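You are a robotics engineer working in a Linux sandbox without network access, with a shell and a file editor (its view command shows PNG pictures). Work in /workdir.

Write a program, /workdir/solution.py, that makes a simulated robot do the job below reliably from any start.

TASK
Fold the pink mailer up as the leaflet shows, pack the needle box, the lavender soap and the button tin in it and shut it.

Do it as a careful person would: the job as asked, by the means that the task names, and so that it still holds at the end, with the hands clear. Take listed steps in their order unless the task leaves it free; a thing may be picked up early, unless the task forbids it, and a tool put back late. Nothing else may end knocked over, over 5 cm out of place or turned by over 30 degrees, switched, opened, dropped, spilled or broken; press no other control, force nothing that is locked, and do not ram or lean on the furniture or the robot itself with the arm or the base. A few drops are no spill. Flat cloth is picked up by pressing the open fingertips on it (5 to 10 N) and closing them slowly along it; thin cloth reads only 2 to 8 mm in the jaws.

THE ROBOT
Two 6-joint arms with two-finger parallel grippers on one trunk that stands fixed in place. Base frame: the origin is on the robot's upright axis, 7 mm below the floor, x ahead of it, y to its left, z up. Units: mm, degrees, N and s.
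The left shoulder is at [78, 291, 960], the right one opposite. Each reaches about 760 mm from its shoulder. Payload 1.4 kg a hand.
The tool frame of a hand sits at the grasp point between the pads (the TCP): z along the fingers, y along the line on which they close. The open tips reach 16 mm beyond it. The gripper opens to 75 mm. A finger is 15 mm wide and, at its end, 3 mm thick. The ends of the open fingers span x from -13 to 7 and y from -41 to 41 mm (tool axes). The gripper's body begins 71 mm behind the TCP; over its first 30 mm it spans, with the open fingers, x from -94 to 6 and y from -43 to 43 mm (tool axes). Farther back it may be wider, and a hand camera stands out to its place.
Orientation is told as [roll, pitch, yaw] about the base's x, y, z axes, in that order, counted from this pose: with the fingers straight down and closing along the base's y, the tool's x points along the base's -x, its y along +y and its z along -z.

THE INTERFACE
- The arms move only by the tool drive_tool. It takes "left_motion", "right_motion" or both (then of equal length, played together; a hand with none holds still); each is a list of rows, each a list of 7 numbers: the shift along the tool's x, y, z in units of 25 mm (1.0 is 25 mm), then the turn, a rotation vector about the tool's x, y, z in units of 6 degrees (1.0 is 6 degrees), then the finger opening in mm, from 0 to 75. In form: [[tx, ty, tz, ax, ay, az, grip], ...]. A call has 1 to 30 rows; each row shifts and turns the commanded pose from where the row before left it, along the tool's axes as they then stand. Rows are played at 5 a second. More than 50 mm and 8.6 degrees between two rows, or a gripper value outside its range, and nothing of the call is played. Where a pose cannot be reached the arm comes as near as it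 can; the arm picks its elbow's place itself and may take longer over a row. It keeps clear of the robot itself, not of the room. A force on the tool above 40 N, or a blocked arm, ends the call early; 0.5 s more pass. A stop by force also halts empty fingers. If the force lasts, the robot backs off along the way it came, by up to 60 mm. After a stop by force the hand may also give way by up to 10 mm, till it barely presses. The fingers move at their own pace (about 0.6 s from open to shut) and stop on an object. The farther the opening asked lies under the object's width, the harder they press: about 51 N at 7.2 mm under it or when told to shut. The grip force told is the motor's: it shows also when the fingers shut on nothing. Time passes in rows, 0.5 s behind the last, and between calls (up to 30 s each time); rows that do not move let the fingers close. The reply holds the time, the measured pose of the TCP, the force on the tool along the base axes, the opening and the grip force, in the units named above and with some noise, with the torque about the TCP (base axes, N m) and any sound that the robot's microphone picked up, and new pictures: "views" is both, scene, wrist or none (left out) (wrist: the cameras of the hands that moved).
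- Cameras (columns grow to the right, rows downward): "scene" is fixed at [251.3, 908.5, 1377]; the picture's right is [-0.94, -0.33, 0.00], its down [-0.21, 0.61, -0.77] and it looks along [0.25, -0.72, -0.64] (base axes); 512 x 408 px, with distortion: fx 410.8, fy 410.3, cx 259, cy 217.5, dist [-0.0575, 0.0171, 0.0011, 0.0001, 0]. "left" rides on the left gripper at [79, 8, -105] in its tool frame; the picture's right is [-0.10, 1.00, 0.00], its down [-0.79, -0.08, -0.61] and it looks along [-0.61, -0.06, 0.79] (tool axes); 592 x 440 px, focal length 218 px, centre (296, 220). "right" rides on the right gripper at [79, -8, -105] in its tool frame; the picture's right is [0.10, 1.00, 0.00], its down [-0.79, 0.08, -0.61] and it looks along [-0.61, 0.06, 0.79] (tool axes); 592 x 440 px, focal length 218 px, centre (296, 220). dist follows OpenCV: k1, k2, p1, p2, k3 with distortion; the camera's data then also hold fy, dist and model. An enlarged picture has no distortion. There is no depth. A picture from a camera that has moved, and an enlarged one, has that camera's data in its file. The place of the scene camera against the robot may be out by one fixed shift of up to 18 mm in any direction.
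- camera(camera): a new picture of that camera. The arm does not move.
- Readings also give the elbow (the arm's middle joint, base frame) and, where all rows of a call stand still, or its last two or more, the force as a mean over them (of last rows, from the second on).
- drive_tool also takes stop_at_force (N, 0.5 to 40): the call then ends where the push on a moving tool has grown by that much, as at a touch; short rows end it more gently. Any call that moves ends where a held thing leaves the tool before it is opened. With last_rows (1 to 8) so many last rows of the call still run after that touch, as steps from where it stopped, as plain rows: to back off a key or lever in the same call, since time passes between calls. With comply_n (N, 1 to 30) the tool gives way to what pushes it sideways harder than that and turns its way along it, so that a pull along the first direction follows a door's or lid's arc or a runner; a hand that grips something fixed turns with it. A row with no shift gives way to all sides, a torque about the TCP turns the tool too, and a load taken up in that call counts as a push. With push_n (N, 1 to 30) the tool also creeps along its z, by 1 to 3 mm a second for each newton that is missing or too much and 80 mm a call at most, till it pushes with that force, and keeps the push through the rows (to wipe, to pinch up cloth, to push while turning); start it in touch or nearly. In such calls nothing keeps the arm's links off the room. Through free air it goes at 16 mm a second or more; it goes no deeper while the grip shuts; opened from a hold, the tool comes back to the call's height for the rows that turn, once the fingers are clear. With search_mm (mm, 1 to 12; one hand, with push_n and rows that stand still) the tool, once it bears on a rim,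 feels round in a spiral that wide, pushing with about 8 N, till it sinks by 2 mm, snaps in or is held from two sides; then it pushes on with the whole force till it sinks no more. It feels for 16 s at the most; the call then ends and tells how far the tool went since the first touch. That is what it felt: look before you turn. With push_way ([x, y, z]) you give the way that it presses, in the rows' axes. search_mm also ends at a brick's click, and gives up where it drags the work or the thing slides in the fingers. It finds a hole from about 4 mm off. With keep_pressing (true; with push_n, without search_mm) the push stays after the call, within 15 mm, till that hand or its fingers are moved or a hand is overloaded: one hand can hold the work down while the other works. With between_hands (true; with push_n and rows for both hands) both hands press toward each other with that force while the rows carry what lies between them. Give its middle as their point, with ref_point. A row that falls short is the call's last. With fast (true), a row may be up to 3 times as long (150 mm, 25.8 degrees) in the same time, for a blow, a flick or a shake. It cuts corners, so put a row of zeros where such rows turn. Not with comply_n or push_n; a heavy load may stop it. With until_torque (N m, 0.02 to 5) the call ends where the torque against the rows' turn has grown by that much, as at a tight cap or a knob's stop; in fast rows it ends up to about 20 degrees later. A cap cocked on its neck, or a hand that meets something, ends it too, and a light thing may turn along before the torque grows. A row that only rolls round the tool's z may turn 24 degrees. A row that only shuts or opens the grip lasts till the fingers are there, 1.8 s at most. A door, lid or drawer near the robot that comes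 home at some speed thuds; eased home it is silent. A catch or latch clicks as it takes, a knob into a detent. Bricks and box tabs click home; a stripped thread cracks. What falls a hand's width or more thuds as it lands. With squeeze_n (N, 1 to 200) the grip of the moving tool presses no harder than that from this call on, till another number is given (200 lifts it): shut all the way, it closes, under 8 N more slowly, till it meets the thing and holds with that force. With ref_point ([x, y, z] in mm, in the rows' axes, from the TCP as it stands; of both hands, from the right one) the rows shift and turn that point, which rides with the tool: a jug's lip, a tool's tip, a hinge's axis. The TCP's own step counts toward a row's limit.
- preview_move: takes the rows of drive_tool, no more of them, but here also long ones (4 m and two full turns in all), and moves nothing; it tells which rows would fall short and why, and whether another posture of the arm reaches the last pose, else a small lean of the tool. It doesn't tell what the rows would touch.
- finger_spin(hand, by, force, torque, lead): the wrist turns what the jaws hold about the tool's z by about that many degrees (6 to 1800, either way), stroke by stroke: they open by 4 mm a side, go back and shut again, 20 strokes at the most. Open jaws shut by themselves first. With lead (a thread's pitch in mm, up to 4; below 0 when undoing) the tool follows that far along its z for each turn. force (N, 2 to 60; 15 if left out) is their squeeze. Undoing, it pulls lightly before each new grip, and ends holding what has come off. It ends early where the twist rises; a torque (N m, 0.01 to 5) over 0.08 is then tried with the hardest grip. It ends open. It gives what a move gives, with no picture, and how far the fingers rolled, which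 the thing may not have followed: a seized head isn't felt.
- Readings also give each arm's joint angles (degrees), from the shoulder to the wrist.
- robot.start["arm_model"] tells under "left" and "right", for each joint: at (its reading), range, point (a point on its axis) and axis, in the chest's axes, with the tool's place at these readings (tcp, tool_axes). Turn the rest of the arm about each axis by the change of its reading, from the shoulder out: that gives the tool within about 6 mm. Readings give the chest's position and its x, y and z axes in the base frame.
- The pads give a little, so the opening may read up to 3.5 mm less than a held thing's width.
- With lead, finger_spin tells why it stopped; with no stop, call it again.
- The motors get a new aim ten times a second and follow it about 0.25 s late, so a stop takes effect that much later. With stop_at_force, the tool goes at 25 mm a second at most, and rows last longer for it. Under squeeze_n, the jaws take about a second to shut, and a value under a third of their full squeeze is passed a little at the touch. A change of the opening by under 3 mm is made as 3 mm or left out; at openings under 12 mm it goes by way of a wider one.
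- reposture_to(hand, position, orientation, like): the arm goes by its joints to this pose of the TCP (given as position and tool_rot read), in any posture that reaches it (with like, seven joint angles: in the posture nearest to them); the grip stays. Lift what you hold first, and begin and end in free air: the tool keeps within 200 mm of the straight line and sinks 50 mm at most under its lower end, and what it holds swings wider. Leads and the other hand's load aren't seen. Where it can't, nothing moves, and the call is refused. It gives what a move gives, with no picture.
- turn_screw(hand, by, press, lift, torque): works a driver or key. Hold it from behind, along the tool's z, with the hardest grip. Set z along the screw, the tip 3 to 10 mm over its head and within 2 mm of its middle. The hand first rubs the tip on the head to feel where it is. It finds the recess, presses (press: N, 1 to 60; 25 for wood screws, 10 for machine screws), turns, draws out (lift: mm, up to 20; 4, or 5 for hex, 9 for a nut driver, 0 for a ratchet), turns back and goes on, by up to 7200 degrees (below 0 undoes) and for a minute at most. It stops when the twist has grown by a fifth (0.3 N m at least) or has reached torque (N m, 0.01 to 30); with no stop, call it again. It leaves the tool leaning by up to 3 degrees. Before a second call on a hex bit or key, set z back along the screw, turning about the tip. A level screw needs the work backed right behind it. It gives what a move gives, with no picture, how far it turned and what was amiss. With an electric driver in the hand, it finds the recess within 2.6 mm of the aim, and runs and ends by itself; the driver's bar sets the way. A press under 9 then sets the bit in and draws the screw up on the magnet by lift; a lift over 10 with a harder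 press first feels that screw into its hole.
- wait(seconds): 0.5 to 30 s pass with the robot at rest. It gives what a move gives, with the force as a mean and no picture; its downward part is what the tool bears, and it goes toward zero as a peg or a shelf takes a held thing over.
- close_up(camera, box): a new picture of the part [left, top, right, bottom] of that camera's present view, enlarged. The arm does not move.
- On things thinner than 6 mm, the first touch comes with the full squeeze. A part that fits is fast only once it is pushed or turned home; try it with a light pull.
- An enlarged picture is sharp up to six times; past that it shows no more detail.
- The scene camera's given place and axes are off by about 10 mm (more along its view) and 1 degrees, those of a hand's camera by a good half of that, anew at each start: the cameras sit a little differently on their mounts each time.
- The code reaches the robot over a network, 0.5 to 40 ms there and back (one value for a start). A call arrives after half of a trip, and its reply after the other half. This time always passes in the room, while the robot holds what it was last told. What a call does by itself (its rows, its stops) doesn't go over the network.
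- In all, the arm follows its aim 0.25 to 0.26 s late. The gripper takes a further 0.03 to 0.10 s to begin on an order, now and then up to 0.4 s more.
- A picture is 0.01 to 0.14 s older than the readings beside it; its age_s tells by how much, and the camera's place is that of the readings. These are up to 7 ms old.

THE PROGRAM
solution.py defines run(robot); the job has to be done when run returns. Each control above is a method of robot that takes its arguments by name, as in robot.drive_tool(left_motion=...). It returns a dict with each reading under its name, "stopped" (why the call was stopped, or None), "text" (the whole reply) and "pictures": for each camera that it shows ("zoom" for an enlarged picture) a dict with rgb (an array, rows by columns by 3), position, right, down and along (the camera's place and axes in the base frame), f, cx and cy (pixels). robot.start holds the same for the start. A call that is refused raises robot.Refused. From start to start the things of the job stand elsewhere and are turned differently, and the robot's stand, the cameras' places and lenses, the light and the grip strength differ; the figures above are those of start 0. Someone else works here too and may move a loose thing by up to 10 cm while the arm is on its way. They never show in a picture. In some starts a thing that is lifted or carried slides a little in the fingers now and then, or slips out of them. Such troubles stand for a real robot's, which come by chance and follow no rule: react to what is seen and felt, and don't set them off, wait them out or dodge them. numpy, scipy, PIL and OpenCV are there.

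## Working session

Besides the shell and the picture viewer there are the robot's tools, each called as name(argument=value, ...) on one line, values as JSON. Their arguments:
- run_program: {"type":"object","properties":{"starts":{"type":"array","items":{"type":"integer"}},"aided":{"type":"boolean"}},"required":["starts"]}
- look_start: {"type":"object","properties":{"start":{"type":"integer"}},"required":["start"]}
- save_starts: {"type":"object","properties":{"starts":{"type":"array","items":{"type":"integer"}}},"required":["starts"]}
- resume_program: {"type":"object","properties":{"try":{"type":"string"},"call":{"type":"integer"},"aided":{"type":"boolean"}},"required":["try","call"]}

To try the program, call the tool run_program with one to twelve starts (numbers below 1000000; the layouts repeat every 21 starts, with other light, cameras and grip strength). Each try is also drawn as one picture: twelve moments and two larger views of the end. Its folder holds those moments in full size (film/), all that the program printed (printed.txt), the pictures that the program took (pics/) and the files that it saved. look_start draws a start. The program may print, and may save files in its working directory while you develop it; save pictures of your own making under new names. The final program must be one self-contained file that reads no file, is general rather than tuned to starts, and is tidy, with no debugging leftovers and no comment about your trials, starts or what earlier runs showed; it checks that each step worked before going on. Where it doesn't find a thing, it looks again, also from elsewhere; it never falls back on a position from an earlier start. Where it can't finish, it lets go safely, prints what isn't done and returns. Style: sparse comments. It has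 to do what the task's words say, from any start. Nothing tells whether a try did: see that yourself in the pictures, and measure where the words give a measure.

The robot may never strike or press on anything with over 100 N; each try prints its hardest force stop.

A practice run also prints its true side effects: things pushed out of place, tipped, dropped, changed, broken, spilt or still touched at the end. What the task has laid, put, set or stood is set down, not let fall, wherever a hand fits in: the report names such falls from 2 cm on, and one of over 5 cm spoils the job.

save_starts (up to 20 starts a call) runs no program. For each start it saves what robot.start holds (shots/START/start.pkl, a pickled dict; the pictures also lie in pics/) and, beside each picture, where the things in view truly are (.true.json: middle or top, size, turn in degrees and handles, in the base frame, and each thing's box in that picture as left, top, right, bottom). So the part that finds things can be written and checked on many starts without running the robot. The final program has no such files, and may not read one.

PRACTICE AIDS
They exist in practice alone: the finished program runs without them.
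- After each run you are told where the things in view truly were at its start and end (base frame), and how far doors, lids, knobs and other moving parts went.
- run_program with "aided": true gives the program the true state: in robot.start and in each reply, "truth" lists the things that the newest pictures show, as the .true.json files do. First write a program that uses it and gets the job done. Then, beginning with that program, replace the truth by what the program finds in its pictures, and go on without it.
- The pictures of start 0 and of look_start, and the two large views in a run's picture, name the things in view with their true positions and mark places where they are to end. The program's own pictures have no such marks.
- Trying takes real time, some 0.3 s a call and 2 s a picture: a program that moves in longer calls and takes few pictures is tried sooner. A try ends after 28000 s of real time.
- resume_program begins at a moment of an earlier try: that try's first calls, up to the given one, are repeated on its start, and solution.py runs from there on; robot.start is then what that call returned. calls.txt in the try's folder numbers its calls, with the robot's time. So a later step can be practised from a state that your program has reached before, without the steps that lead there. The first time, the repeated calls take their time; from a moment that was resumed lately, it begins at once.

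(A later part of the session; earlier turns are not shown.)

```bash
cd /workdir && cat src/55_strokes.py src/60_work.py
```

```text
# ---------------------------------------------------------------- strokes

def thickness(tools, ways, length=13):
    """How far the end of the shut fingers stands out one way, for each attitude."""
    end = HAND[HAND[:, 2] >= -length]
    return (np.einsum('...ij,...i->...j', tools, ways) @ end[:, :3].T + end[:, 3]).max(-1, keepdims=True)


def beyond(values, limit, scale):
    return (np.maximum(values - limit, 0) / scale) ** 2


def side_panels(side):
    return [(name, side) for name in ('outer', 'top', 'inner', 'front ear', 'back ear')]


def rim(shape, edge):
    """A point on a panel's edge, the way out of the panel there and the way in which the panel folds."""
    panel, point, outward = edge
    place, axes = shape.on(panel, *point)
    return place, axes @ unit(vec(*outward, 0)), axes[:, 2]


def behind(shape, edge, force=0, gap=0, reach=13, **more):
    """A stroke's point with the fingertips behind a panel, bearing on its edge or just inside of it."""
    place, outward, normal = rim(shape, edge)

    def slope(tools):
        return np.maximum(np.degrees(np.arctan2(-tools[..., 2] @ normal, -tools[..., 2] @ outward)), 0)

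    def at(tools):
        angle = slope(tools)[..., None]
        face, back = cos(angle) * normal - sin(angle) * outward, cos(angle) * outward + sin(angle) * normal
        tip = place - back * reach - face * (thickness(tools, face, reach) + CARD / 2 + gap)
        sunk = np.maximum(shape.table + 1 + thickness(tools, -Z) - tip[..., 2:], 0)
        return tip + back * sunk / np.maximum(back[..., 2:], 0.3)

    point = dict(at=at, wish=lambda tools: beyond(slope(tools), 45, 10), shape=shape, step=10)
    if not gap:
        point.update(push=force * normal, touch=[edge[0], PANELS[edge[0]][0]])
    return dict(point, **more)


def shoving(shapes, edge, force, **more):
    """A stroke that pushes a panel on through some shapes."""
    return [behind(shapes[0], edge, gap=12, **more)] + [
        behind(shape, edge, force * min(i, 1), **more) for i, shape in enumerate(shapes)]


def poking(shapes, panel, spot, force):
    """A stroke that pushes a panel on through some shapes with the very fingertips."""
    def point(shape, gap, push):
        place, axes = shape.on(panel, *spot)
        way = axes[:, 2] * np.sign(force)
        return dict(at=lambda tools: place - way * (thickness(tools, way) + CARD / 2 + gap), shape=shape,
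                    push=push * way, step=10)

    return [point(shapes[0], 14, 0)] + [point(shape, 1, abs(force) * min(i, 1)) for i, shape in enumerate(shapes)]


def prying(shapes, edge, force):
    """A stroke that presses the fingers' flat side against the edge of a flat panel and so lifts it."""
    level = rim(shapes[0], edge)[1]
    options = np.array([attitude(-Z, np.cross(Z, level * side)) @ spin(Y, lean)
                        for side in (-1, 1) for lean in range(-30, 31, 5)])

    def point(shape, out, up, **more):
        place, outward, _ = rim(shape, edge)
        return dict(at=lambda tools: place + 3 * level + out * outward + (up + 7 * abs(tools[..., 2:, 0])) * Z,
                    shape=shape, options=options, wish=lambda tools: (tools[..., 2, 0] / 0.25) ** 2,
                    steady=100, step=12, **more)

    lifting = [point(shape, 0, -1, push=-force * rim(shape, edge)[1], touch=[edge[0]]) for shape in shapes[1:]]
    return [point(shapes[0], 14, 22), point(shapes[0], 8, -CARD / 2), *lifting, point(shapes[-1], 15, 0, push=0 * Z)]


def straddling(shape, side, outside, gap, inside, lean):
    """A stroke's point with one fingertip on a side's inner wall and one by its outer wall, some way from the top."""
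    v = lean - 13
    near = shape.on(('outer', side), side * (171.4 - outside), v, -CARD / 2 - gap)[0]
    far, axes = shape.on(('inner', side), side * (178.2 + inside), v, -CARD / 2)
    return dict(at=(near + far) / 2, grip=min(np.linalg.norm(far - near), 75), options=pinching(far - near),
                touch=side_panels(side),
                wish=lambda tools: ((tools[..., 2] @ shape.way(0, 1) - sin(lean)) / 0.2) ** 2,
                shape=shape, push=2.5 * axes[:, 2], step=8, rows=2)


def palming(shape, side, force):
    """A stroke's point with the fingers astride a rolled side and the edge of the gripper's body on its ridge."""
    options = np.array([attitude(shape.way(0, sin(lean), -cos(lean)), shape.way(0, -1)) for lean in (38, 42)])
    return dict(at=lambda tools: shape.at(side * 95, -34, HEIGHT + 3) - tools @ PALM_EDGE, options=options,
                shape=shape, touch=side_panels(side),
                hug=True, grip=0, push=-force * Z, step=6, rows=4)


def leading(shapes, edge, opening=40, away=45, steady=900, ease=25, first=None):
    """A stroke that pinches a panel some way inside its edge and leads it through some shapes.

    If the mailer has another shape at first, the closing fingers take the panel from there.
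    """
    def point(shape, back=0, actual=None, **more):
        _, outward, normal = rim(shape, edge)
        place = rim(actual or shape, edge)[0]
        return dict(at=lambda tools: place - back * tools[..., 2], shape=actual or shape, options=pinching(normal),
                    wish=lambda tools: (angle_to(tools[..., 2], -outward) / ease) ** 2,
                    steady=steady, touch=[edge[0]], step=15, **more)

    frames = [shape.on(edge[0], 0, 0)[1] for shape in shapes]
    led = [point(shape, turned=frame @ last.T) for shape, frame, last in zip(shapes[1:], frames[1:], frames)]
    return [point(shapes[0], away, first, grip=opening), point(shapes[0], 0, first), point(shapes[0], grip=0, rows=7),
            *led, point(shapes[-1], grip=opening, rows=4), point(shapes[-1], away)]


def carrying(shape, thing, yaw, foot, last_yaw, tilt=0 * Z):
    """A stroke that takes a thing by its sides, across a yaw, and sets it down turned and perhaps on an edge."""
    def point(place, across, up, grip, steady=900, **more):
        return dict(at=place, options=pinching(across), shape=shape, grip=grip, steady=steady, step=14,
                    wish=lambda tools: (angle_to(tools @ vec(sin(15), 0, cos(15)), -up) / 18) ** 2,
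                    touch=['floor', 'front', 'back'], **more)

    _, width, height = thing.size
    across, change = heading(yaw + 90), turn(tilt) @ turn(Z * (last_yaw - yaw))
    foot, up = foot + width / 2 * sin(np.linalg.norm(tilt)) * Z, change @ Z
    return [*[point(thing.middle + (lift - height / 2) * Z, across, Z, width + 20, 25) for lift in (60, 6)],
            point(foot + 105 * up, change @ across, up, width, 25, turned=change),
            point(foot + 6 * up, change @ across, up, width + 7)]


def forking(shape, side):
    """A stroke in which one finger sweeps a wing round onto the lid, and the other then meets it from behind."""
    corner, axes = shape.on('lid', side * 87, 192)
    outward, normal = side * axes[:, 0], axes[:, 2]

    def point(out, ahead, grip, angle, **more):
        return dict(at=corner + out * outward + (ahead - grip / 2) * normal, grip=grip, options=pinching(normal),
                    shape=shape.folded({('wing', side): angle}), touch=[('wing', side), 'lid'], steady=60, step=10,
                    wish=lambda tools: (angle_to(tools[..., 2], -outward) / 30) ** 2, **more)

    return [point(62, 36, 52, 55), point(20, 39, 52, 70), point(-12, 42, 52, 112),
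            point(-34, 28, 38, 142), point(-38, 3, 0, 175, rows=12), point(-38, 30, 40, 140), point(36, 44, 54, 95)]


def tucking(shape, lid, tuck, gap=0, force=0):
    """A stroke's point with one fingertip on the tuck flap and, once that is bent right in, the other on the lid."""
    shape, tilt = shape.folded({'lid': lid, 'tuck': tuck}), max(lid - 28, 0)
    near, (hinge, axes) = shape.on('tuck', 0, 291, -CARD / 2 - gap)[0], shape.on('lid', 0, 129.8, -CARD / 2)
    across = shape.way(0, cos(tilt), sin(tilt))
    grip = min((hinge - near) @ axes[:, 2] / (across @ axes[:, 2]) + 18 * (tuck < 120), 75)
    return dict(at=near + across * grip / 2, grip=grip, options=pinching(across), shape=shape, step=8, steady=6, rows=3,
                evenly=True, touch=['lid', 'tuck'], push=force * shape.way(0, sin(18 + lid / 2), -cos(18 + lid / 2)),
                wish=lambda tools: (tools[..., 2] @ shape.way(1, 0) / 0.4) ** 2)


def lowering(shape, lid, tilt, grip):
    """A stroke's point with the rear fingertip on the lid and the other one out in front of the mailer."""
    shape, across = shape.folded({'lid': lid, 'tuck': 180 - lid}), shape.way(0, cos(tilt), sin(tilt))
    return dict(tucking(shape, lid, 180 - lid), at=shape.on('lid', 0, 190, -CARD / 2)[0] - across * grip / 2, grip=grip,
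                options=pinching(across), push=-4 * Z, touch=['lid', 'tuck', 'front'], alone=True)


def dragging(shapes, spot, force=12):
    """A stroke that presses both open fingertips on the flat blank and slides it through some poses."""
    options = np.array([attitude(-Z, heading(angle)) @ spin(Y, lean) for angle in range(0, 360, 10) for lean in (-15, 0, 15)])

    def point(shape, up, push=0 * Z, **more):
        return dict(at=shape.at(*spot, CARD / 2 + up), options=shape.axes @ options, shape=shape, grip=75, steady=900,
                    wish=lambda tools: (tools[..., 2, 0] / 0.15) ** 2, touch=NAMES, push=push, **{'step': 8, **more})

    push = force * (0.45 * unit(shapes[-1].at(*spot, 0) - shapes[0].at(*spot, 0)) - Z)
    slid = [point(shape, 0, push, turned=shape.axes @ last.axes.T, rows=abs(shape.yaw - last.yaw) / 4 + 1)
            for shape, last in zip(shapes[1:], shapes)]
    return [point(shapes[0], 25), point(shapes[0], 0), point(shapes[0], 0, -force * Z, rows=3), *slid,
            point(shapes[-1], 0, rows=3), point(shapes[-1], 30, step=15)]


def watching(shape, arm, target):
    """A stroke's point from which a hand's camera looks down on a target from that hand's side."""
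    way = unit(vec(0.15, -0.5 * np.sign(SHOULDER[arm.side][1]), -1))
    return dict(at=lambda tools: target - tools @ (EYE + 320 * GAZE), shape=shape, options=ATTITUDES, grip=75,
                wish=lambda tools: (angle_to(tools @ GAZE, way) / 9) ** 2 + 2 * (1 + tools[..., 0, 0]))


def upright(tools):
    return (angle_to(tools[..., 2], -Z) / 22) ** 2 + (tools[..., 2, 1] / 0.3) ** 2


def pins(shape, spots, force=14, **more):
    """Holds that press the shut fingertips on some spots of the flat card."""
    return [dict(at=shape.at(*spot, CARD / 2), push=-force * Z, shape=shape, wish=upright, **more) for spot in spots]



def clasps(shape, wall, side, force=14):
    """A hold that takes an ear and stands it on the floor, which also keeps its wall upright."""
    ear, v = (wall + ' ear', side), 1 if wall == 'back' else -1
    upright, edge = shape.folded({wall: 93, ear: 90}), (ear, (side * 131, v * 102), (0, v))
    return [dict(leading([upright], edge, ease=40)[1], at=rim(upright, edge)[0], first=rim(shape, edge)[0],
                 grip=24, push=-force * Z)]


def wall_grips(shape, sides, force=18):
    """Holds that take a finished side by its ridge and press it down."""
    edges = [(('outer', s), (s * 152, v, 3.4), (s, 0)) for v in (0, -12, -24) for s in sides]
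    return [dict(leading([shape], edge, ease=40)[1], at=rim(shape, edge)[0], first=rim(shape, edge)[0], grip=30,
                 push=-force * Z, touch=side_panels(edge[0][1]))
            for edge in edges]


def ridge_pins(shape, force=22):
    """Holds that lay the shut fingers across a finished side from outside."""
    def slanting(side):
        way = shape.way(-side * sin(50), 0.15, -cos(50))
        return lambda tools: (angle_to(tools[..., 2], way) / 8) ** 2 + (tools[..., 2, 0] / 0.25) ** 2

    return [dict(at=shape.at(s * 92, -22, HEIGHT + 2), push=-force * Z, shape=shape, wish=slanting(s),
                 touch=[*side_panels(s), ('wing', s)]) for s in (-1, 1)]


# ---------------------------------------------------------------- working with both hands

Plan = collections.namedtuple('Plan', 'cost arm path hold', defaults=[None] * 3)
EASY, HARD = 28, 60  # costs of plans
POSES = np.stack(np.meshgrid(range(320, 501, 15), range(-160, 381, 15), range(-220, 31, 5), indexing='ij'), -1)


def apart(poses, others):
    """About how many mm the mailer's rim moves between poses."""
    return np.linalg.norm((poses - others) * [1, 1, 3], axis=-1)


class Hands:
    """Strokes by one hand while the other holds the mailer down."""

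    def __init__(self, rig, mailer, table):
        self.rig, self.mailer, self.table = rig, mailer, table
        self.planner = Planner(rig, table)
        self.holder, self.opening = None, 0

    def travel(self, arm, q, grip=None):
        self.rig.confirm(arm)
        return self.planner.route(arm, q, self.mailer, grip)

    def park(self, arm):
        if span(solve(arm.side, *arm.aim)[0], PARKED[arm.side]) > 8:
            self.rig.move(arm, *self.travel(arm, PARKED[arm.side]))

    def make_way(self, arm, path):
        other = self.rig.other(arm)
        if jostling(np.array(sweep(arm, path)), self.planner.body(other)).max() > -10:
            self.park(other)

    def take_hold(self, arm, point):
        self.opening, near = point.get('grip', 0), point.get('first', point['at'] + 18 * Z)
        above = solve(arm.side, near - 1.5 * self.opening * point['axes'][:, 2], point['axes'])[0]
        pinch = [dict(at=near, step=12), dict(grip=0, rows=7)] if self.opening else []
        self.rig.move(arm, *self.travel(arm, above, self.opening), *pinch, dict(at=point['at'], step=5),
                      dict(push=point['push'], rows=3), squeeze_n=15)
        self.holder = arm

    def let_go(self):
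        if self.holder:
            arm, self.holder = self.holder, None
            tip, axes = arm.aim
            self.rig.move(arm, dict(push=0 * Z, rows=2), dict(grip=self.opening, rows=1 + self.opening // 10),
                          dict(at=tip + 10 * Z), dict(at=tip + 10 * Z - (12 + 1.5 * self.opening) * axes[:, 2]))

    def best_hold(self, arm, holds, shapes, others, limit):
        best = np.inf, None
        for rank, hold in enumerate(holds):
            cost, path = self.planner.stroke(arm, [{'later': shapes, **hold}], others, min(limit, best[0]) - rank)
            if path:
                best = cost + rank, path
        return best

    def change_hold(self, holds):
        arm = self.holder
        hold = self.best_hold(arm, holds, (), self.planner.body(self.rig.other(arm)), 90)[1]
        if not hold:
            raise Trouble('the hands do not reach')
        self.let_go()
        self.take_hold(arm, hold[0])

    def plan(self, strokes, holds=(), limit=HARD):
        """Choose one of some strokes, the hand for it and one of some holds for the other hand."""
        stroke, best = self.planner.stroke, Plan(limit)
        alone = [(*stroke(arm, points, (), limit), points, arm) for points in strokes for arm in self.rig.arms]
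        for least, path, points, arm in sorted(alone, key=lambda plan: plan[0]):
            if path and not holds:
                return Plan(least, arm, path)
            other, shapes = self.rig.other(arm), [point['shape'] for point in points if 'alone' not in point][::-2]
            if least + 3 < best.cost:
                more, hold = self.best_hold(other, holds, shapes, sweep(arm, path), best.cost - least)
                best = Plan(least + more, arm, path, hold) if hold else best
            if least + 15 < best.cost:
                tips = [np.tile(point['at'], (len(BALL_RADIUS), 1)) for point in path[::-2] if 'alone' not in point]
                more, hold = self.best_hold(other, holds, shapes, tips, best.cost - least)
                if hold:
                    cost, beside = stroke(arm, points, sweep(other, hold), best.cost - more)
                    best = Plan(cost + more, arm, beside, hold) if beside else best
        return best

    def best_pose(self, recipe, usual, limit):
        """Search the free poses round the usual one for that in which a step is easiest."""
        odds = np.linalg.norm((POSES - usual) / [35, 90, 14], axis=-1)
        poses, odds = POSES[odds < 4.5], odds[odds < 4.5]
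        odds[self.table.lack(self.mailer, poses) > 0] = np.inf
        best = None
        for tried in range(30):
            pose = poses[odds.argmin()]
            if odds.min() == np.inf or best is not None and limit < 20 + tried:
                break
            plan = self.plan(*recipe(self.mailer.moved(*pose)), limit=limit)
            best, limit = (pose, plan.cost) if plan.path else (best, limit)
            odds += 1.5 * np.exp(-(((poses - pose) / [25, 50, 10]) ** 2).sum(1))
        print('   best pose', best, round(limit), tried)  # DEBUG
        return best

    def prepare(self, recipe, usual):
        """Bring mailer and hands to the beginning of a step; returns the free hand and its path.

        The recipe gives the strokes and holds that would do for the mailer in a given pose.
        """
        plan = self.plan(*recipe(self.mailer))
        for enough in EASY, EASY + 15, HARD:
            pose = self.best_pose(recipe, usual, plan.cost - 8) if plan.cost >= enough else None
            if pose is None:
                break
            self.shift(pose)
            plan = self.plan(*recipe(self.mailer))
        print('plan', round(plan.cost), plan.arm and plan.arm.side, end=' ')  # DEBUG
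        return self.begin(plan)

    def begin(self, plan):
        _, arm, path, hold = plan
        if not path:
            raise Trouble('the hands do not reach')
        if hold:
            self.make_way(self.rig.other(arm), hold)
            self.take_hold(self.rig.other(arm), hold[0])
        else:
            self.make_way(arm, path)
        self.approach(arm, path[0])
        return arm, path

    def approach(self, arm, point):
        self.rig.move(arm, *self.travel(arm, point['q'], point.get('grip', 0)), point)
        self.rig.settle(arm, 2.5, 2)

    def guide(self, arm, path, **options):
        """Go along a path point by point, with as much of each push as the card turns out to take."""
        share = 1
        for point in path:
            push = point.get('push', 0 * Z)
            self.rig.move(arm, dict(point, push=share * push), **options)
            if push.any():
                share = np.clip(0.4 * share + 0.6 * arm.pressing(unit(push)) / np.linalg.norm(push), 0.3, 2)
            self.note(arm, f'g{share:.2f}')  # DEBUG

    def stopover(self, goal):
        """The pose to make for next on a free way to another."""
        start, steps = self.mailer.pose, apart(POSES[:3, :3, :3], POSES[1, 1, 1])
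        tight = np.maximum(self.table.lack(self.mailer, np.array([start, goal])), 3).max()
        if self.table.lack(self.mailer, np.linspace(start, goal, 30)).max() <= tight:
            return goal
        toll = 10 * np.maximum(self.table.lack(self.mailer, POSES), 0)
        rest = apart(POSES, goal) ** 2 / 10
        for _ in range(90):
            rest = np.minimum(rest, ndimage.grey_erosion(rest, structure=-steps, mode='nearest') + toll)
        lengths = (apart(POSES, start) + rest).ravel()
        likely = np.argsort(lengths)[:800]
        stops = POSES.reshape(-1, 3)[likely]
        lack = np.maximum(self.table.lack(self.mailer, np.linspace(start, stops, 16)).max(0) - tight, 0)
        return stops[np.argmin(40 * lack + lengths[likely] + 0.5 * rest.ravel()[likely])]

    def shift(self, goal):
        """Slide the mailer to another pose: by its front wall once that stands, else by pressing on it."""
        standing = self.mailer['front'] > 55
        for attempt in range(8):
            start = self.mailer.pose
            if apart(start, goal) < 6 + 4 * attempt:
                return
            leg = self.stopover(goal) - start
            for share in (1, 0.6, 0.3):
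                shapes = [self.mailer.moved(*pose) for pose in np.linspace(start, start + share * leg, 6)]
                if standing:
                    plan = self.plan([leading(shapes, ('front', (u, -105), (0, -1)), 30) for u in (-30, 30)])
                else:
                    plan = self.plan([dragging(shapes, (0, v)) for v in (20, -20)])
                if plan.cost < 45:
                    break
            print('   shift', (start + share * leg).round(), round(plan.cost), plan.arm and plan.arm.side)  # DEBUG
            arm, path = self.begin(plan)
            self.rig.move(arm, *path[1:-2], dict(rows=2), squeeze_n=20)
            self.note(arm, 'slid')  # DEBUG
            self.rig.move(arm, *path[-2:])
            self.mailer = shapes[-1]
            self.look({})

    def watch(self, target):
        """Let go, and take pictures of a place with all cameras."""
        self.let_go()
        for arm in sorted(self.rig.arms, key=lambda each: -each.tip[2]):
            path = self.planner.stroke(arm, [watching(self.mailer, arm, target)], self.planner.body(self.rig.other(arm)))[1]
            self.rig.move(arm, *self.travel(arm, path[0]['q'] if path else PARKED[arm.side]), dict(grip=75, rows=3))
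        scene = View(self.rig.robot.start['pictures']['scene'], self.rig)
        corners = scene.project(target + 190 * np.vstack([np.eye(3), -np.eye(3)]))
        box = np.clip([corners.min(0), corners.max(0)], 0, scene.size).ravel()
        return [*map(self.rig.view, self.rig.arms), self.rig.view(box=box)]

    def look(self, expected):
        """See where the mailer is and how its creases stand, some of which should have taken new angles."""
        self.mailer = self.mailer.folded(expected)
        spots = [self.mailer.on(name, *PANELS[name][3].mean(0))[0] for name in ('floor', *expected)]
        views = self.watch(np.mean(spots, 0))
        self.see(views, expected)
```

```bash
cd /workdir && cat src/70_job.py
```

```text
# ---------------------------------------------------------------- the job

FLOOR_SPOTS = [(0, 0), (45, 0), (-45, 0), (0, -35), (70, -35), (-70, -35)]
SQUARE = vec(400, 20, -85)  # a pose in which most steps are in easy reach


def crosswise(mailer):
    """A pose in which the lid is in easy reach, too."""
    return vec(390, 80, -30) if cos(mailer.yaw) > -0.2 else vec(390, 80, -150)


def angles(start, end, step=18):
    return np.linspace(start, end, int(abs(end - start) / step) + 2)


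def lid_edges():
    return [(('wing', s), (s * 100, 229.4), (s * 0.34, 0.94)) for s in (-1, 1)]


def side_folds(side, values):
    return dict(zip(side_panels(side), values))


class Job(Hands):
    def pry(self, arm, path):
        self.rig.move(arm, path[1], dict(push=-3 * Z, rows=2))
        inward = unit(path[2]['push'] * [1, 1, 0])
        touching = vec(*(path[1]['at'] + 8 * inward)[:2], arm.tip[2])
        self.rig.move(arm, dict(at=touching, step=3), dict(push=path[2]['push'] + inward - 3 * Z, rows=3))
        self.rig.move(arm, *path[2:-1], dict(rows=5))
        self.note(arm, '.top')  # DEBUG
        self.rig.move(arm, path[-1])

    def shove(self, arm, path, release):
        """Fold a crease as far as a stroke goes, dwell there and ease back by some of its points."""
        self.guide(arm, path[1:] + [dict(path[-1], rows=14)])
        self.rig.move(arm, *[dict(point, push=0 * Z, step=20) for point in path[::-1][:release + 1]])

    def start_lid(self):
        self.pry(*self.prepare(lid_prying, crosswise(self.mailer)))
        self.look({'lid': 16})

    def start_front(self):
        def recipe(mailer):
            shapes = [mailer] + [mailer.rolled(angle).folded({'back': 8}) for angle in angles(0, 55)]
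            return ([shoving(shapes, edge, 1, step=20, reach=34) for edge in lid_edges()],
                    pins(mailer, [(u, -108) for u in (30, -30, 70, -70)]))

        self.shove(*self.prepare(recipe, crosswise(self.mailer)), 9)
        self.look({'front': 18})

    def fold_front(self):
        def recipe(mailer):
            shapes = [mailer.folded({'front': angle}) for angle in angles(mailer['front'], 158)]
            return ([shoving(shapes[:-3], ('front', (u, -129.3), (0, -1)), 4) + poking(shapes[-4:], 'front', (u, -114), 4)[2:]
                     for u in (-28, 28)], pins(mailer, [(u, 26) for u in (0, 30, -30)], 27))

        self.shove(*self.prepare(recipe, crosswise(self.mailer)), 4)
        self.look({'front': 84})

    def raise_back(self):
        def recipe(mailer):
            shapes = [mailer.folded({'back': angle, 'front': 70}) for angle in angles(mailer['back'], 92)]
            return ([shoving(shapes, edge, 1.6, step=20, reach=34) for edge in lid_edges()],
                    pins(shapes[-2], [(u, -18) for u in (0, 50, -50)], 18, later=()))

        self.shove(*self.prepare(recipe, crosswise(self.mailer)), 4)
        self.look({'back': 39, 'lid': 21, 'front': 76})

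    def fold_back(self):
        """Take the lid by a wing and press the back wall right down with it, which also bends the lid aside."""
        def recipe(mailer):
            backs = [*np.linspace(mailer['back'], 156, 7), 156, 125, 95]
            slants = np.interp(range(10), [0, 1, 6], [mailer['back'] + mailer['lid'], 76, 68])
            shapes = [mailer.folded(dict(back=back, lid=slant - back, front=62)) for back, slant in zip(backs, slants)]
            strokes = [leading(shapes, (('wing', s), (s * 108, 203), (s * 0.6, 0.8))) for s in (-1, 1)]
            for points in strokes:
                for point, shape, force in zip(points[2:], shapes, (0, 3, 4, 5, 6, 7, 8, 8, 0, 0)):
                    point['push'] = force * shape.on('back', 0, 0)[1][:, 2]
                points[9]['rows'] = 14
            return strokes, pins(shapes[0], [(u, -28) for u in (0, 45, -45)], 27)

        arm, path = self.prepare(recipe, vec(400, 60, -112))
        self.guide(arm, path[1:10], squeeze_n=40)
        self.rig.move(arm, *path[10:])
        self.look({'back': 74, 'lid': -37})

    def fold_ear(self, wall, side):
        def recipe(mailer):
            folds = [(angle, 86) for angle in angles(max(mailer[ear], 18), 146, 25)] + [(146, 86), (120, 88), (92, 93)]
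            shapes = [mailer.folded(dict(zip((ear, wall), fold))) for fold in folds]
            points = leading(shapes, (ear, (side * 133, v * 102), (side * 0.6, v)), 28, 32, steady=6, ease=50, first=mailer)
            points[-5]['rows'] = 12
            return [points], pins(mailer, [(-side * u, 0) for u in (40, 65, 15, 130)], 20)

        ear, v = (wall + ' ear', side), 1 if wall == 'back' else -1
        arm, path = self.prepare(recipe, SQUARE)
        self.guide(arm, path[1:], squeeze_n=8)
        self.look({ear: 76, wall: 82})

    def start_side(self, side):
        def recipe(mailer):
            shapes = [mailer.folded({('top', side): angle}) for angle in (0, 2, 18, 36, 54, 72)]
            return ([prying(shapes, (('inner', side), (side * 251, 0), (side, 0)), 9)],
                    pins(mailer, [(side * u, -15) for u in (0, 50, -50)], 26))

        self.pry(*self.prepare(recipe, SQUARE))
        self.look({('inner', side): 27})

    def raise_side(self, side):
        def recipe(mailer):
            now = vec(*[mailer[crease] for crease in side_panels(side)[:3]])
            shapes = [mailer.folded(side_folds(side, values)) for values in np.linspace(now, np.maximum(now, (86, 12, 58)), 6)]
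            return ([shoving(shapes, (('inner', side), (side * 251, -8), (side, 0)), 1.2, reach=34)],
                    pins(mailer, [(-side * u, -5) for u in (50, 25)], 18))

        self.shove(*self.prepare(recipe, SQUARE), 3)
        self.look(side_folds(side, (44, 4, 36)))

    def roll_side(self, side):
        def recipe(mailer):
            points = [straddling(mailer.folded(side_folds(side, values)), side, *more) for values, *more in (
                ((62, 12, 56), 12, 20, 41, 28), ((76, 12, 66), 18, 12, 43, 32), ((87, 12, 76), 20, 0, 45, 36),
                ((87, 12, 112), 20, 0, 45, 38), ((87, 14, 130), 36, 0, 50, 38), ((87, 20, 130), 50, 0, 56, 38))]
            now, then = (shape.on(('inner', side), side * 218, 0, -gap)[0] for shape, gap in ((mailer, 20), (points[0]['shape'], 0)))
            first = dict(points[0], at=points[0]['at'] + now - then, shape=mailer, push=0 * Z, touch=[])
            return ([[first, *points, palming(mailer.folded(side_folds(side, (90, 60, 120))), side, 20)]],
                    pins(mailer, [(-side * u, -5) for u in (50, 65)], 18) if second else clasps(mailer, 'front', -side))

        second = self.mailer['outer', -side] > 75
        arm, path = self.prepare(recipe, vec(420, 40, -88))
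        self.rig.move(arm, *path[1:5], squeeze_n=10)
        self.note(arm, '.hook')  # DEBUG
        if not second:
            self.mailer = path[4]['shape'].folded({'front': 86, 'back': self.mailer['back']})
            self.change_hold(clasps(self.mailer, 'back', -side))
            self.note(self.holder, '.back')  # DEBUG
        clicks = self.rig.clicks
        self.rig.move(arm, *path[5:-1], dict(path[-1], push=-11 * Z), squeeze_n=6)
        if not second:
            self.rig.move(self.holder, dict(at=self.holder.aim[0] + 3 * Z, push=0 * Z, rows=3))
        self.note(arm, '.palm')  # DEBUG
        for grip in (0, 13, 0, 16, 0, 13):
            if self.rig.clicks < clicks + 2:
                self.rig.move(arm, dict(push=-24 * Z, spot=PALM_EDGE, grip=grip, rows=3), dict(rows=4), squeeze_n=30)
                self.note(arm, f'.g{grip}')  # DEBUG
        self.rig.move(arm, dict(grip=24, rows=8))
        self.rig.move(arm, dict(push=0 * Z, rows=3), dict(at=arm.aim[0] + 80 * Z, spot=0 * Z, step=15))
        self.look({**side_folds(side, [90] * 5), 'front': 88, 'back': 88})

    def pack(self, thing):
        def recipe(mailer):
            foot, tilt = mailer.at(*thing.slot, CARD / 2), mailer.way(0, -thing.slot[0] / 3)
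            return [carrying(mailer, thing, yaw, foot, mailer.yaw + flip + 90 * (not thing.round), tilt)
                    for yaw in (range(0, 180, 30) if thing.round else [thing.yaw]) for flip in (0, 180)], ()

        thing.packed = True
        arm, (over, grasp, above, down) = self.prepare(recipe, vec(400, -20, -90))
        self.rig.move(arm, grasp)
        self.rig.settle(arm)
        self.rig.move(arm, dict(grip=0, rows=7), dict(over, grip=0), squeeze_n=20)
        self.note(arm, '.held')  # DEBUG
        arm.load = thing.size[0] / 2 + 8
        self.approach(arm, dict(above, grip=0))
        arm.load = 0
        self.note(arm, '.above')  # DEBUG
        self.rig.move(arm, dict(down, at=0.75 * down['at'] + 0.25 * above['at'], grip=0))
        self.rig.settle(arm)
        self.rig.move(arm, dict(down, grip=0, step=6), dict(rows=2), dict(down, rows=4))
        self.note(arm, '.down')  # DEBUG
        self.rig.move(arm, dict(at=above['at'], step=14))
        self.look({})

    def fold_tuck(self):
        def recipe(mailer):
            shapes = [mailer.folded({'tuck': angle}) for angle in (*angles(mailer['tuck'], 115, 25), 115, 85)]
            return [leading(shapes, ('tuck', (s * 64, 286), (s, 0.5)), ease=40) for s in (-1, 1)], wall_grips(mailer, (-1, 1))

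        arm, path = self.prepare(recipe, vec(430, 40, -105))
        self.guide(arm, path[1:], squeeze_n=50)
        self.look({'tuck': 58})

    def start_wing(self, side):
        def recipe(mailer):
            shapes = [mailer.folded({wing: angle}) for angle in (*angles(mailer[wing], 98, 25), 98, 70)]
            return [leading(shapes, (wing, (side * 134, 197), (side, 0.4)), 36, steady=100, ease=45)], wall_grips(mailer, [-side])

        wing = 'wing', side
        arm, path = self.prepare(recipe, vec(420, 20 + side * 40, -89 - side * 17))
        self.guide(arm, path[1:], squeeze_n=30)
        self.look({wing: 50})

    def fold_wing(self, side):
        arm, path = self.prepare(lambda mailer: ([forking(mailer, side)], wall_grips(mailer, [-side])),
                                 vec(420, 20 + side * 40, -89 - side * 17))
        self.guide(arm, path[1:], squeeze_n=15)
        self.look({('wing', side): 92})

    def raise_lid(self):
        def recipe(mailer):
            shapes = [mailer.folded({'lid': angle}) for angle in angles(mailer['lid'], 22, 14)]
            return [shoving(shapes, ('lid', (s * 87, 222), (s, 0)), 2.5, reach=34) for s in (-1, 1)], ridge_pins(mailer)

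        self.shove(*self.prepare(recipe, SQUARE), 2)
        self.look({'lid': 6})

    def tuck_in(self):
        def recipe(mailer):
            lid, tuck = mailer['lid'], mailer['tuck']
            points = [tucking(mailer, max(lid, least), angle, force=force) for least, angle, force in (
                (11, 76, 2), (14, 92, 3), (18, 108, 3), (24, 120, 3), (36, 123, 3), (46, 125, 3), (55, 125, 3), (63, 122, 3))]
            return [[tucking(mailer, lid, tuck, 22), tucking(mailer, lid, tuck), *points,
                     *[lowering(mailer, *values) for values in ((64, 14, 68), (78, 8, 75), (90, 8, 75))]]], ridge_pins(mailer)

        arm, path = self.prepare(recipe, SQUARE)
        self.guide(arm, path[1:-2], squeeze_n=30)
        self.let_go()
        self.guide(arm, path[-2:])
        self.rig.move(arm, dict(push=0 * Z, rows=3), dict(at=arm.aim[0] - 70 * arm.aim[1][:, 2]))
        self.look({'lid': 88, 'tuck': 92})

    def press_lid(self):
        def recipe(mailer):
            shapes = [mailer.folded({'lid': angle, 'tuck': 180 - angle}) for angle in angles(mailer['lid'], 90)]
            return [[dict(point, wish=upright, steady=100) for point in poking(shapes, 'lid', (0, 220), 6)]], ()

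        arm, path = self.prepare(recipe, SQUARE)
        self.guide(arm, path[1:] + [dict(push=-10 * Z, rows=8)])
        self.rig.move(arm, dict(push=0 * Z, rows=3), path[0])
        self.look({'lid': 91, 'tuck': 89})

    def rolled(self, side):
        return self.mailer['outer', side] > 80 and self.mailer['top', side] + self.mailer['inner', side] > 165

    def to_do(self):
        """The steps that the mailer's present state calls for, the most urgent first."""
        mailer = self.mailer
        if not (self.rolled(1) or self.rolled(-1)):
            if mailer['back'] < 25 and mailer['back'] + mailer['lid'] < 9:
                yield self.start_lid,
            if mailer['front'] < 11:
                yield self.start_front,
            if mailer['front'] < (74 if mailer['back'] < 25 else 62):
                yield self.fold_front,
            if mailer['back'] < 64:
                yield self.raise_back if mailer['back'] < 25 else self.fold_back,
        for side, wall in itertools.product((1, -1), ('front', 'back')):
            if mailer[wall + ' ear', side] < 60:
                yield self.fold_ear, wall, side
        for side in 1, -1:
            if sum(mailer[crease] for crease in side_panels(side)[:3]) < 15:
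                yield self.start_side, side
            if not self.rolled(side):
                yield self.raise_side if mailer['outer', side] < 28 else self.roll_side, side
        for thing in self.table.things:
            if not thing.packed:
                yield self.pack, thing
        if mailer['tuck'] < 42:
            yield self.fold_tuck,
        for side in 1, -1:
            if mailer['wing', side] < 80:
                yield self.start_wing if mailer['wing', side] < 35 else self.fold_wing, side
        if mailer['lid'] < 89:
            yield self.raise_lid if mailer['lid'] < -8 else self.tuck_in if mailer['lid'] < 72 else self.press_lid,

    def recover(self):
        """Ease both hands off whatever they touch."""
        self.holder = None
        for arm in self.rig.arms:
            with contextlib.suppress(Trouble):
                tip, axes = arm.pose
                self.rig.move(arm, dict(at=tip, push=0 * Z, spot=0 * Z, grip=min(arm.width + 14, 75), rows=4),
                              dict(at=tip + 10 * Z - 45 * axes[:, 2], step=10))

    def work(self):
        attempts = collections.Counter()
        while task := next(self.to_do(), None):
            attempts[task] += 1
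            if attempts[task] > 3:
                raise Trouble(f'{task[0].__name__} keeps failing')
            print('>>', task[0].__name__, *[getattr(x, 'name', x) for x in task[1:]], end=' ')  # DEBUG
            try:
                task[0](*task[1:])
            except Trouble as trouble:
                print('TROUBLE', trouble)  # DEBUG
                self.recover()
                self.look({})


def lid_prying(mailer):
    shapes = [mailer.folded({'lid': angle}) for angle in (0, 1, 16, 32, 48)]
    return [prying(shapes, ('tuck', (u, 307.5), (0, 1)), 8.5) for u in (-40, 40)], pins(mailer, FLOOR_SPOTS, 26)


def set_up(rig):
    """Find the blank, bring it where both hands reach it, and calibrate on it there."""
    pictures, things = rig.robot.start['pictures'], things_to_pack()
    views = [View(pictures['scene'], rig)] + [View(pictures[arm.side], rig, arm) for arm in rig.arms]
    rig.move_together({arm: by_joints(arm, PARKED[arm.side]) for arm in rig.arms})
    blank, seen = find_blank(views + [rig.view()], USUAL_TABLE)
    print('   seen', round(seen, 2))  # DEBUG
    job = Job(rig, blank, survey(rig, blank, things, 4))
    job.note_survey()  # DEBUG
    pose = job.best_pose(lid_prying, crosswise(blank), HARD)
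    if pose is None:
        raise Trouble('there is no room to work in')
    job.shift(pose)
    for arm in rig.arms:
        job.park(arm)
    return Job(rig, job.mailer, survey(rig, job.mailer, things, 9))
```

```bash
cd /workdir && cat exp/dbg.py exp/e42.py exp/ed.py exp/sim.py exp/feas.py exp/lays.py exp/walk.py exp/off.py
```

```text
import pickle, os, time
np.set_printoptions(precision=1,suppress=True,linewidth=200)
TRUE={'front wall':'front','back wall':'back','lid':'lid','tuck flap':'tuck'}
for _n,_s in(('left',-1),('right',1)):
    for _a,_b in(('front ear','front ear'),('back ear','back ear'),('lid wing','wing'),('outer wall','outer'),('wall top','top'),('inner wall','inner')): TRUE[_n+' '+_a]=(_b,_s)
def short(n): return n if isinstance(n,str) else ''.join(w[0] for w in n[0].split())+'-+'[n[1]>0]
def fmt(m): return f'{m.state[:3]} y{m.yaw:.1f} '+' '.join(f'{short(n)}={m[n]:.0f}' for n in CREASES if abs(m[n])>=1)
class Spy:
    def __init__(s,robot):
        s.robot=robot;s.start=robot.start;s.Refused=robot.Refused;s.n=0;s.T={};s.moved=0;s.note(robot.start)
    def note(s,r):
        for t in r.get('truth') or []: t['n']=s.n;s.T[TRUE.get(t['name'].replace('pink mailer ',''),t['name'])]=t
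        for l in r['text'].split('\n'):
            if 'sound' in l or 'heard' in l: print('   ##',s.n,l)
        if r.get('stopped'): print('   ## STOP',s.n,r['stopped'])
    def __getattr__(s,k):
        def f(**kw):
            r=getattr(s.robot,k)(**kw);s.n+=1
            if k=='drive_tool': s.moved=s.n
            s.note(r);return r
        return f
    def true(s):
        m=s.T.get('pink mailer')
        if not m: return ''
        p=f"{[int(c) for c in m['centre']]} y{m['yaw']:.0f} "+(f"t{m['tilt']} " if m['tilt'] else '')
        new=p!=s.__dict__.get('oldp');s.oldp=p
        return (p if new else '')+s.changes()
    def changes(s):
        old=s.__dict__.setdefault('old',{});out=[]
        for n in CREASES:
            if n in s.T and s.T[n]['n']>=s.moved and abs(s.T[n]['now']-old.get(n,0))>=1.5: old[n]=s.T[n]['now'];out.append(f"{short(n)}={old[n]:.0f}")
        return ' '.join(out)
    def mailer(s):
        m=s.T['pink mailer'];return Mailer([*m['centre'],m['yaw'],0]+[s.T[n]['now'] if n in s.T else 0 for n in CREASES])
def overlay(view,m,name=None,reach=6):
    im=np.ascontiguousarray(view.rgb[...,::-1]).copy()
    tu,sh=m.placements();P=sh[EDGE_PANEL]+np.einsum('nij,nj->ni',tu[EDGE_PANEL],EDGE_POINT)
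    vis=(m.cast(view.eye,P-view.eye).min(0)>.985)&((P-view.eye)@view.axes[:,2]>10)
    for p in view.project(P[vis]):
        if abs(p).max()<3000: cv2.circle(im,(int(round(p[0])),int(round(p[1]))),1,(255,0,0),-1)
    for p in match_edges(view,m,reach)[2]: im[int(round(p[1]))%im.shape[0],int(round(p[0]))%im.shape[1]]=(0,255,0)
    if name: cv2.imwrite(name,im)
    return im
def save_state(rig,name,say=1,**more):
    n=rig.robot.n+getattr(rig,'n0',0)
    pickle.dump(dict(arms=[dict(a.__dict__) for a in rig.arms],scene=rig.scene_mount,n=n,more=more),open(name+'.state','wb'));say and print('== state',name,'call',n)
def load_state(rig,path):
    d=pickle.load(open(path,'rb'));rig.scene_mount=d['scene'];rig.n0=d['n']
    for a,s in zip(rig.arms,d['arms']): a.__dict__.update(s)
    return d['more']
def save_views(views,name):
    pickle.dump([{**{k:x for k,x in v.__dict__.items() if k not in('rig','tones','robot')},'arm':v.arm and v.arm.side,'postures':{a.side:q for a,q in v.postures.items()}} for v in views],open(name,'wb'))
def load_views(rig,name):
    out=[]
    for d in pickle.load(open(name,'rb')):
        v=View(dict(rgb=d['rgb'],f=1,cx=0,cy=0,right=X,down=Y,along=Z,position=Z),rig);v.__dict__.update(d)
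        v.arm=d['arm'] and getattr(rig,d['arm']);v.postures={getattr(rig,s):q for s,q in d['postures'].items()};v.place();out.append(v)
    return out
def show(rig,arm,m,tag=''):
    I=lambda v:','.join(f'{x:.0f}' for x in v)
    print(rig.robot.n+getattr(rig,'n0',0),tag,arm.side[0],I(m.local(arm.tip)),'e',I((arm.tip-arm.aim[0])@m.axes),'F',I(arm.felt@m.axes),f'w{arm.width:.1f}' if arm.width>.3 else '',rig.robot.true())
DRY=False
def resume(robot,path):
    rig=Rig(Spy(robot));more=load_state(rig,'/workdir/runs/'+path+'.state');return thaw(rig,more)
def thaw(rig,more):
    t=Table.__new__(Table);t.__dict__.update(more['table']);t.low,t.tall=t.low.astype(float),t.tall.astype(float);th=things_to_pack()
    for x in th: x.__dict__.update(more['things'][x.name])
    t.things=th;H=Job(rig,Mailer(more['m']),t);H.things=th;H.truth=more['truth'];return H
def keep(H,name,say=0):
    t=dict(vars(H.table));t.pop('views',0);t.update(low=t['low'].astype(np.float16),tall=t['tall'].astype(np.float16),things=[x.name for x in t['things']])
    save_state(H.rig,name,say,m=H.mailer.state,truth=H.truth,table=t,things={x.name:dict(middle=x.middle,yaw=x.yaw,packed=x.packed) for x in H.things})
def callno(H): return H.rig.robot.n+getattr(H.rig,'n0',0)
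def to_own(H,p): o,b,tw=H.truth;return o+b+turn(Z*tw)@(vec(*p)-o)
def true_mailer(H):
    S=H.rig.robot;m=Mailer(H.mailer.state);t=S.T.get('pink mailer')
    if t and t['n']>=S.moved: m.state[:2]=to_own(H,t['centre'])[:2];m.state[3]=m.yaw+wrap(t['yaw']+H.truth[2]-m.yaw)
    for n in CREASES:
        if n in S.T and S.T[n]['n']>=S.moved: m[n]=S.T[n]['now']
    return m
def _see(H,views,expected):
    if DRY: return
    n=callno(H);m=true_mailer(H);print('==',n,H.rig.robot.true());save_views(views,f'look{n:04d}.views')
    pickle.dump(dict(expected=expected,guess=H.mailer.state,true=m.state),open(f'look{n:04d}.pkl','wb'));H.mailer=m;keep(H,f'{n}')
Hands.see=_see
def _note(H,arm,tag):
    if getattr(H,'quiet',1): return
    if not DRY: H.rig.view(arm if tag[0]=='.' else None)
    show(H.rig,arm,H.mailer,tag)
Hands.note=_note
def _note_survey(H):
    S=H.rig.robot;t=S.T['pink mailer'];o=vec(*t['centre']);H.truth=o,H.mailer.centre-o,wrap(H.mailer.yaw-t['yaw']);H.things=list(H.table.things)
    print('   bias',H.truth[1],round(H.truth[2],1),fmt(H.mailer),'things',*[f"{x.middle-to_own(H,S.T[x.name]['centre'])} {(x.yaw-H.truth[2]-S.T[x.name]['yaw']+90)%180-90:.0f}" for x in H.things if x.name in S.T])
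    n=callno(H);keep(H,f'{n}',1);save_views(H.table.views,f'survey{n:04d}.views')
Hands.note_survey=_note_survey
def fresh(robot):
    H=set_up(Rig(Spy(robot)));H.note_survey();keep(H,'cal');return H
def plan_of(H,path):
    m=H.mailer
    for p in path: print('     ',m.local(p['at']),'z',p['axes'][:,2]@m.axes,'x',p['axes'][:,0]@m.axes,p['q'].round(),round(p.get('grip',-1)))
import sys,traceback
def logged(f):
    """Print to log.txt; only the last lines go to the reply."""
    def run(robot):
        with open('log.txt','w',1) as o,contextlib.redirect_stdout(o):
            try: f(robot);print('DONE')
            except Trouble as e: print('GAVE UP',e)
            except Exception: traceback.print_exc(file=o)
        print(''.join(open('log.txt').readlines()[-2:]))
    return run
@logged
def run(robot):
    Hands.quiet=0
    H=fresh(robot);Hands.quiet=1;H.work()
def sub(path,a,b):
    s=open(path).read();assert s.count(a)==1,(path,a,s.count(a));open(path,'w').write(s.replace(a,b))
def between(path,a,b,new):
    s=open(path).read();i=s.index(a);j=s.index(b,i) if b else len(s);open(path,'w').write(s[:i]+new+s[j:])
# kinematic walk through the job from a saved state (no physics)
exec(open('/workdir/exp/tv.py').read().split("if __name__")[0])
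DRY=True
class Fake:
    class Refused(Exception): pass
    def __init__(s):
        s.start=pickle.load(open('/workdir/shots/19/start.pkl','rb'));s.r=dict(s.start);s.t=0;s.P={}
    def drive_tool(s,**k):
        for h in s.P:
            for row in k.get(h+'_motion',[]):
                p,R=s.P[h];s.P[h]=[p+R@np.array(row[:3])*25,R@turn(np.array(row[3:6])*6)];s.r[h+'_width']=row[6]
            s.r[h+'_position']=s.P[h][0];s.r[h+'_tool_rot']=Rotation.from_matrix(s.P[h][1]@DOWN).as_euler('xyz',degrees=True)
        s.t+=.5+.2*len(k.get('left_motion') or k.get('right_motion'));s.r['t']=s.t
        return dict(s.r)
Rig.view=lambda *a,**k:None
def adopt(rig):
    for a in rig.arms: rig.robot.robot.P[a.side]=[a.command[0]-a.command[1]@TIP,a.command[1]]
def fake_job(path):
    H=resume(Fake(),path);adopt(H.rig);return H
STEPS=[('start_lid',),('start_front',),('fold_front',),('raise_back',),('fold_back',),*[('fold_ear',w,s) for s in(1,-1) for w in('front','back')],('start_side',1),('start_side',-1),
  *[(n,s) for s in(1,-1) for n in('raise_side','roll_side')],('pack',0),('pack',1),('pack',2),('fold_tuck',),*[(n,s) for s in(1,-1) for n in('start_wing','fold_wing')],('raise_lid',),('tuck_in',),('press_lid',)]
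def why(H,strokes,holds=()):
    for i,pts in enumerate(strokes):
        for arm in H.rig.arms: print('  ',i,arm.side,[round(min(H.planner.stroke(arm,pts[:k+1])[0],99)) for k in range(len(pts))],[round(min(H.planner.stroke(arm,[p])[0],99)) for p in pts])
    for arm in H.rig.arms: print('   holds',arm.side,[round(min(H.planner.stroke(arm,[p])[0],99)) for p in holds])
_prep=Hands.prepare
def _prepare(H,recipe,*a):
    H.recipe=recipe;return _prep(H,recipe,*a)
Hands.prepare=_prepare
def options(H,pts,arm,every=1):
    for p in pts:
        ax=p['options'][::every];at=p['at'](ax) if callable(p['at']) else np.tile(p['at'],(len(ax),1));q,sl=arm.joints_for(at,ax);g=p.get('grip',0)
        lack=H.planner.crowding(arm,q,g,[p['shape']],[],p.get('touch',()));w=p['wish'](ax)
        print(''.join(' ' if c>25 else 'x' if s<3.5 else '#' if l>9 else str(int(max(l,0))) for s,l,c in zip(sl,lack,w)))
exec(open('/workdir/exp/sim.py').read())
class Done(Exception): pass
def bare_table(z):
    t=Table.__new__(Table);t.height=z-1.4;t.things=[];t.low=t.tall=np.full((250,400),500.);t.offset=150;t.inward=X;return t
def job_at(pose,folds={},z=742):
    return Job(Rig(Spy(Fake())),Mailer([pose[0],pose[1],z,pose[2],0]+[0]*len(CREASES)).folded(folds),bare_table(z))
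def recipe_of(H,step,*a):
    def p(r,*_): raise Done(r)
    H.prepare=p
    try: getattr(H,step)(*a)
    except Done as d: del H.prepare;return d.args[0]
_G={}
def _one(p):
    H=_G['H'];pl=H.plan(*_G['r'](H.mailer.moved(*p)));return '.' if not pl.path else ('0123456789' if pl.arm.side=='left' else 'abcdefghij')[int(pl.cost//10)]
def fmap(step,folds,*a,xs=(340,380,420),ys=(0,80,160,240,320),ws=range(-15,-151,-15),r=None):
    H=_G['H']=job_at((400,0,-90),folds);_G['r']=r or recipe_of(H,step,*a);print(step,a,'yaw',list(ws),'x',xs)
    with multiprocessing.get_context('fork').Pool(2) as P:
        for y in ys: print(f'{y:4}','|'.join(''.join(P.map(_one,[(x,y,w) for w in ws],1)) for x in xs),flush=True)
WALLS={'front':80,'back':74,'lid':-37}
TRAY={'front':89,'back':89,'lid':-38,**{(k,s):90 for s in(-1,1) for k in('front ear','back ear','outer','top','inner')}}
exec(open('/workdir/exp/feas.py').read())
def layout(n):
    f=Fake();f.start=pickle.load(open(f'/workdir/shots/{n}/start.pkl','rb'));rig=Rig(Spy(f));T=truth_of(n);P=f.start['pictures']
    V=[View(P['scene'],rig)]+[View(P[a.side],rig,a) for a in rig.arms];t=T['pink mailer'];m=Mailer([*t['centre'],(t['yaw']-90)%360-270,0]+[0]*16);th=things_to_pack();tb=Table(V,m,th)
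    k=next(x for x in th if x.name in T);i=th.index(k);by=T[k.name]['yaw']-(4,-5,0)[i];c=vec(*T[k.name]['centre'])-heading(by+90)*(0,95,-95)[i]
    for x,o,w in zip(th,(0,95,-95),(4,-5,0)): x.middle=c+heading(by+90)*o;x.yaw=by+w
    g=table_grid(c[2],4);tb.low=box_distance(g,c,vec(65,145,9),turn(Z*by));tb.tall=4*ndimage.distance_transform_edt(~((tb.tall<=0)&(g[...,0]>650)&(g[...,0]+g[...,1]*.6>620)&(g[...,1]<560)&(tb.low>80)))
    for a in rig.arms: a.aim=a.command=chain(a.side,PARKED[a.side])[:2];a.q=PARKED[a.side]
    adopt(rig);return Job(rig,m,tb)
exec(open('/workdir/exp/lays.py').read())
import io
def one(n):
    o=io.StringIO();t0=time.time();notes=[]
    with contextlib.redirect_stdout(o):
        H=layout(n);H.table.tall=4*ndimage.distance_transform_edt(~ndimage.binary_opening(H.table.tall<=0,iterations=10));shifts=0
        H.shift(H.best_pose(lid_prying,crosswise(H.mailer),HARD))
        for _ in range(40):
            task=next(H.to_do(),None)
            if not task: break
            name=task[0].__name__+''.join(str(getattr(x,'name',x))[0] for x in task[1:]);k=len(o.getvalue());print('>>',name)
            try:
                task[0](*task[1:]);c=int(re.findall(r'plan (-?\d+)',o.getvalue()[k:])[-1])
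                if c>=EASY+8*(name=='tuck_in'): notes.append(f'{name}={c}')
            except Trouble as e:
                notes.append(f'{name}:{e}'.replace('the hands do not reach','NO').upper());old=H.table,H.mailer.pose
                if task[0].__name__=='pack': task[1].packed=True;continue
                G=job_at((400,20,-85));G.mailer.state[5:]=H.mailer.state[5:];adopt(G.rig)
                try: getattr(G,task[0].__name__)(*task[1:])
                except Trouble: break
                H.mailer.state[5:]=G.mailer.state[5:]
    open(f'/tmp/walk{n}.txt','w').write(o.getvalue())
    print(n,f"{H.rig.robot.robot.t:.0f}s cpu {time.time()-t0:.0f} shifts {o.getvalue().count('shift')}",*notes,flush=True)
with multiprocessing.get_context('fork').Pool(2) as P: P.map(one,[int(a) for a in sys.argv[1:]] or range(20),1)
exec(open('/tmp/l.py').read())
import glob,json
class _R: pass
def offline(run,state='cal',start='*'):
    d=sorted(glob.glob(f'/workdir/runs/{run:03d}_start{start}'))[0]
    r=_R();r.start=pickle.load(open('/workdir/shots/0/start.pkl','rb'));rig=Rig(r)
    return rig,load_state(rig,f'{d}/{state}.state'),d
def truth_of(n):
    T={}
    for f in glob.glob(f'/workdir/shots/{n}/pics/*.true.json'):
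        t=json.load(open(f));T.update({x['name']:x for x in (t if isinstance(t,list) else t['things'])})
    return T
def grid(ims,cols,name='/workdir/v/a.png',scale=1):
    h=max(i.shape[0] for i in ims);w=max(i.shape[1] for i in ims);o=np.zeros((h*((len(ims)+cols-1)//cols),w*cols,3),np.uint8)
    for k,i in enumerate(ims): o[k//cols*h:k//cols*h+i.shape[0],k%cols*w:k%cols*w+i.shape[1]]=i if i.ndim==3 else i[...,None]
    cv2.imwrite(name,cv2.resize(o,None,fx=scale,fy=scale,interpolation=cv2.INTER_AREA))
def pic_views(d,rig,cam):
    out=[]
    for f in sorted(glob.glob(f'{d}/pics/*_{cam}.png')):
        p=json.load(open(f[:-4]+'.json'));p['rgb']=cv2.imread(f)[...,::-1].copy();out.append(View(p,rig,getattr(rig,cam,None)));out[-1].name=os.path.basename(f)
    return out
```

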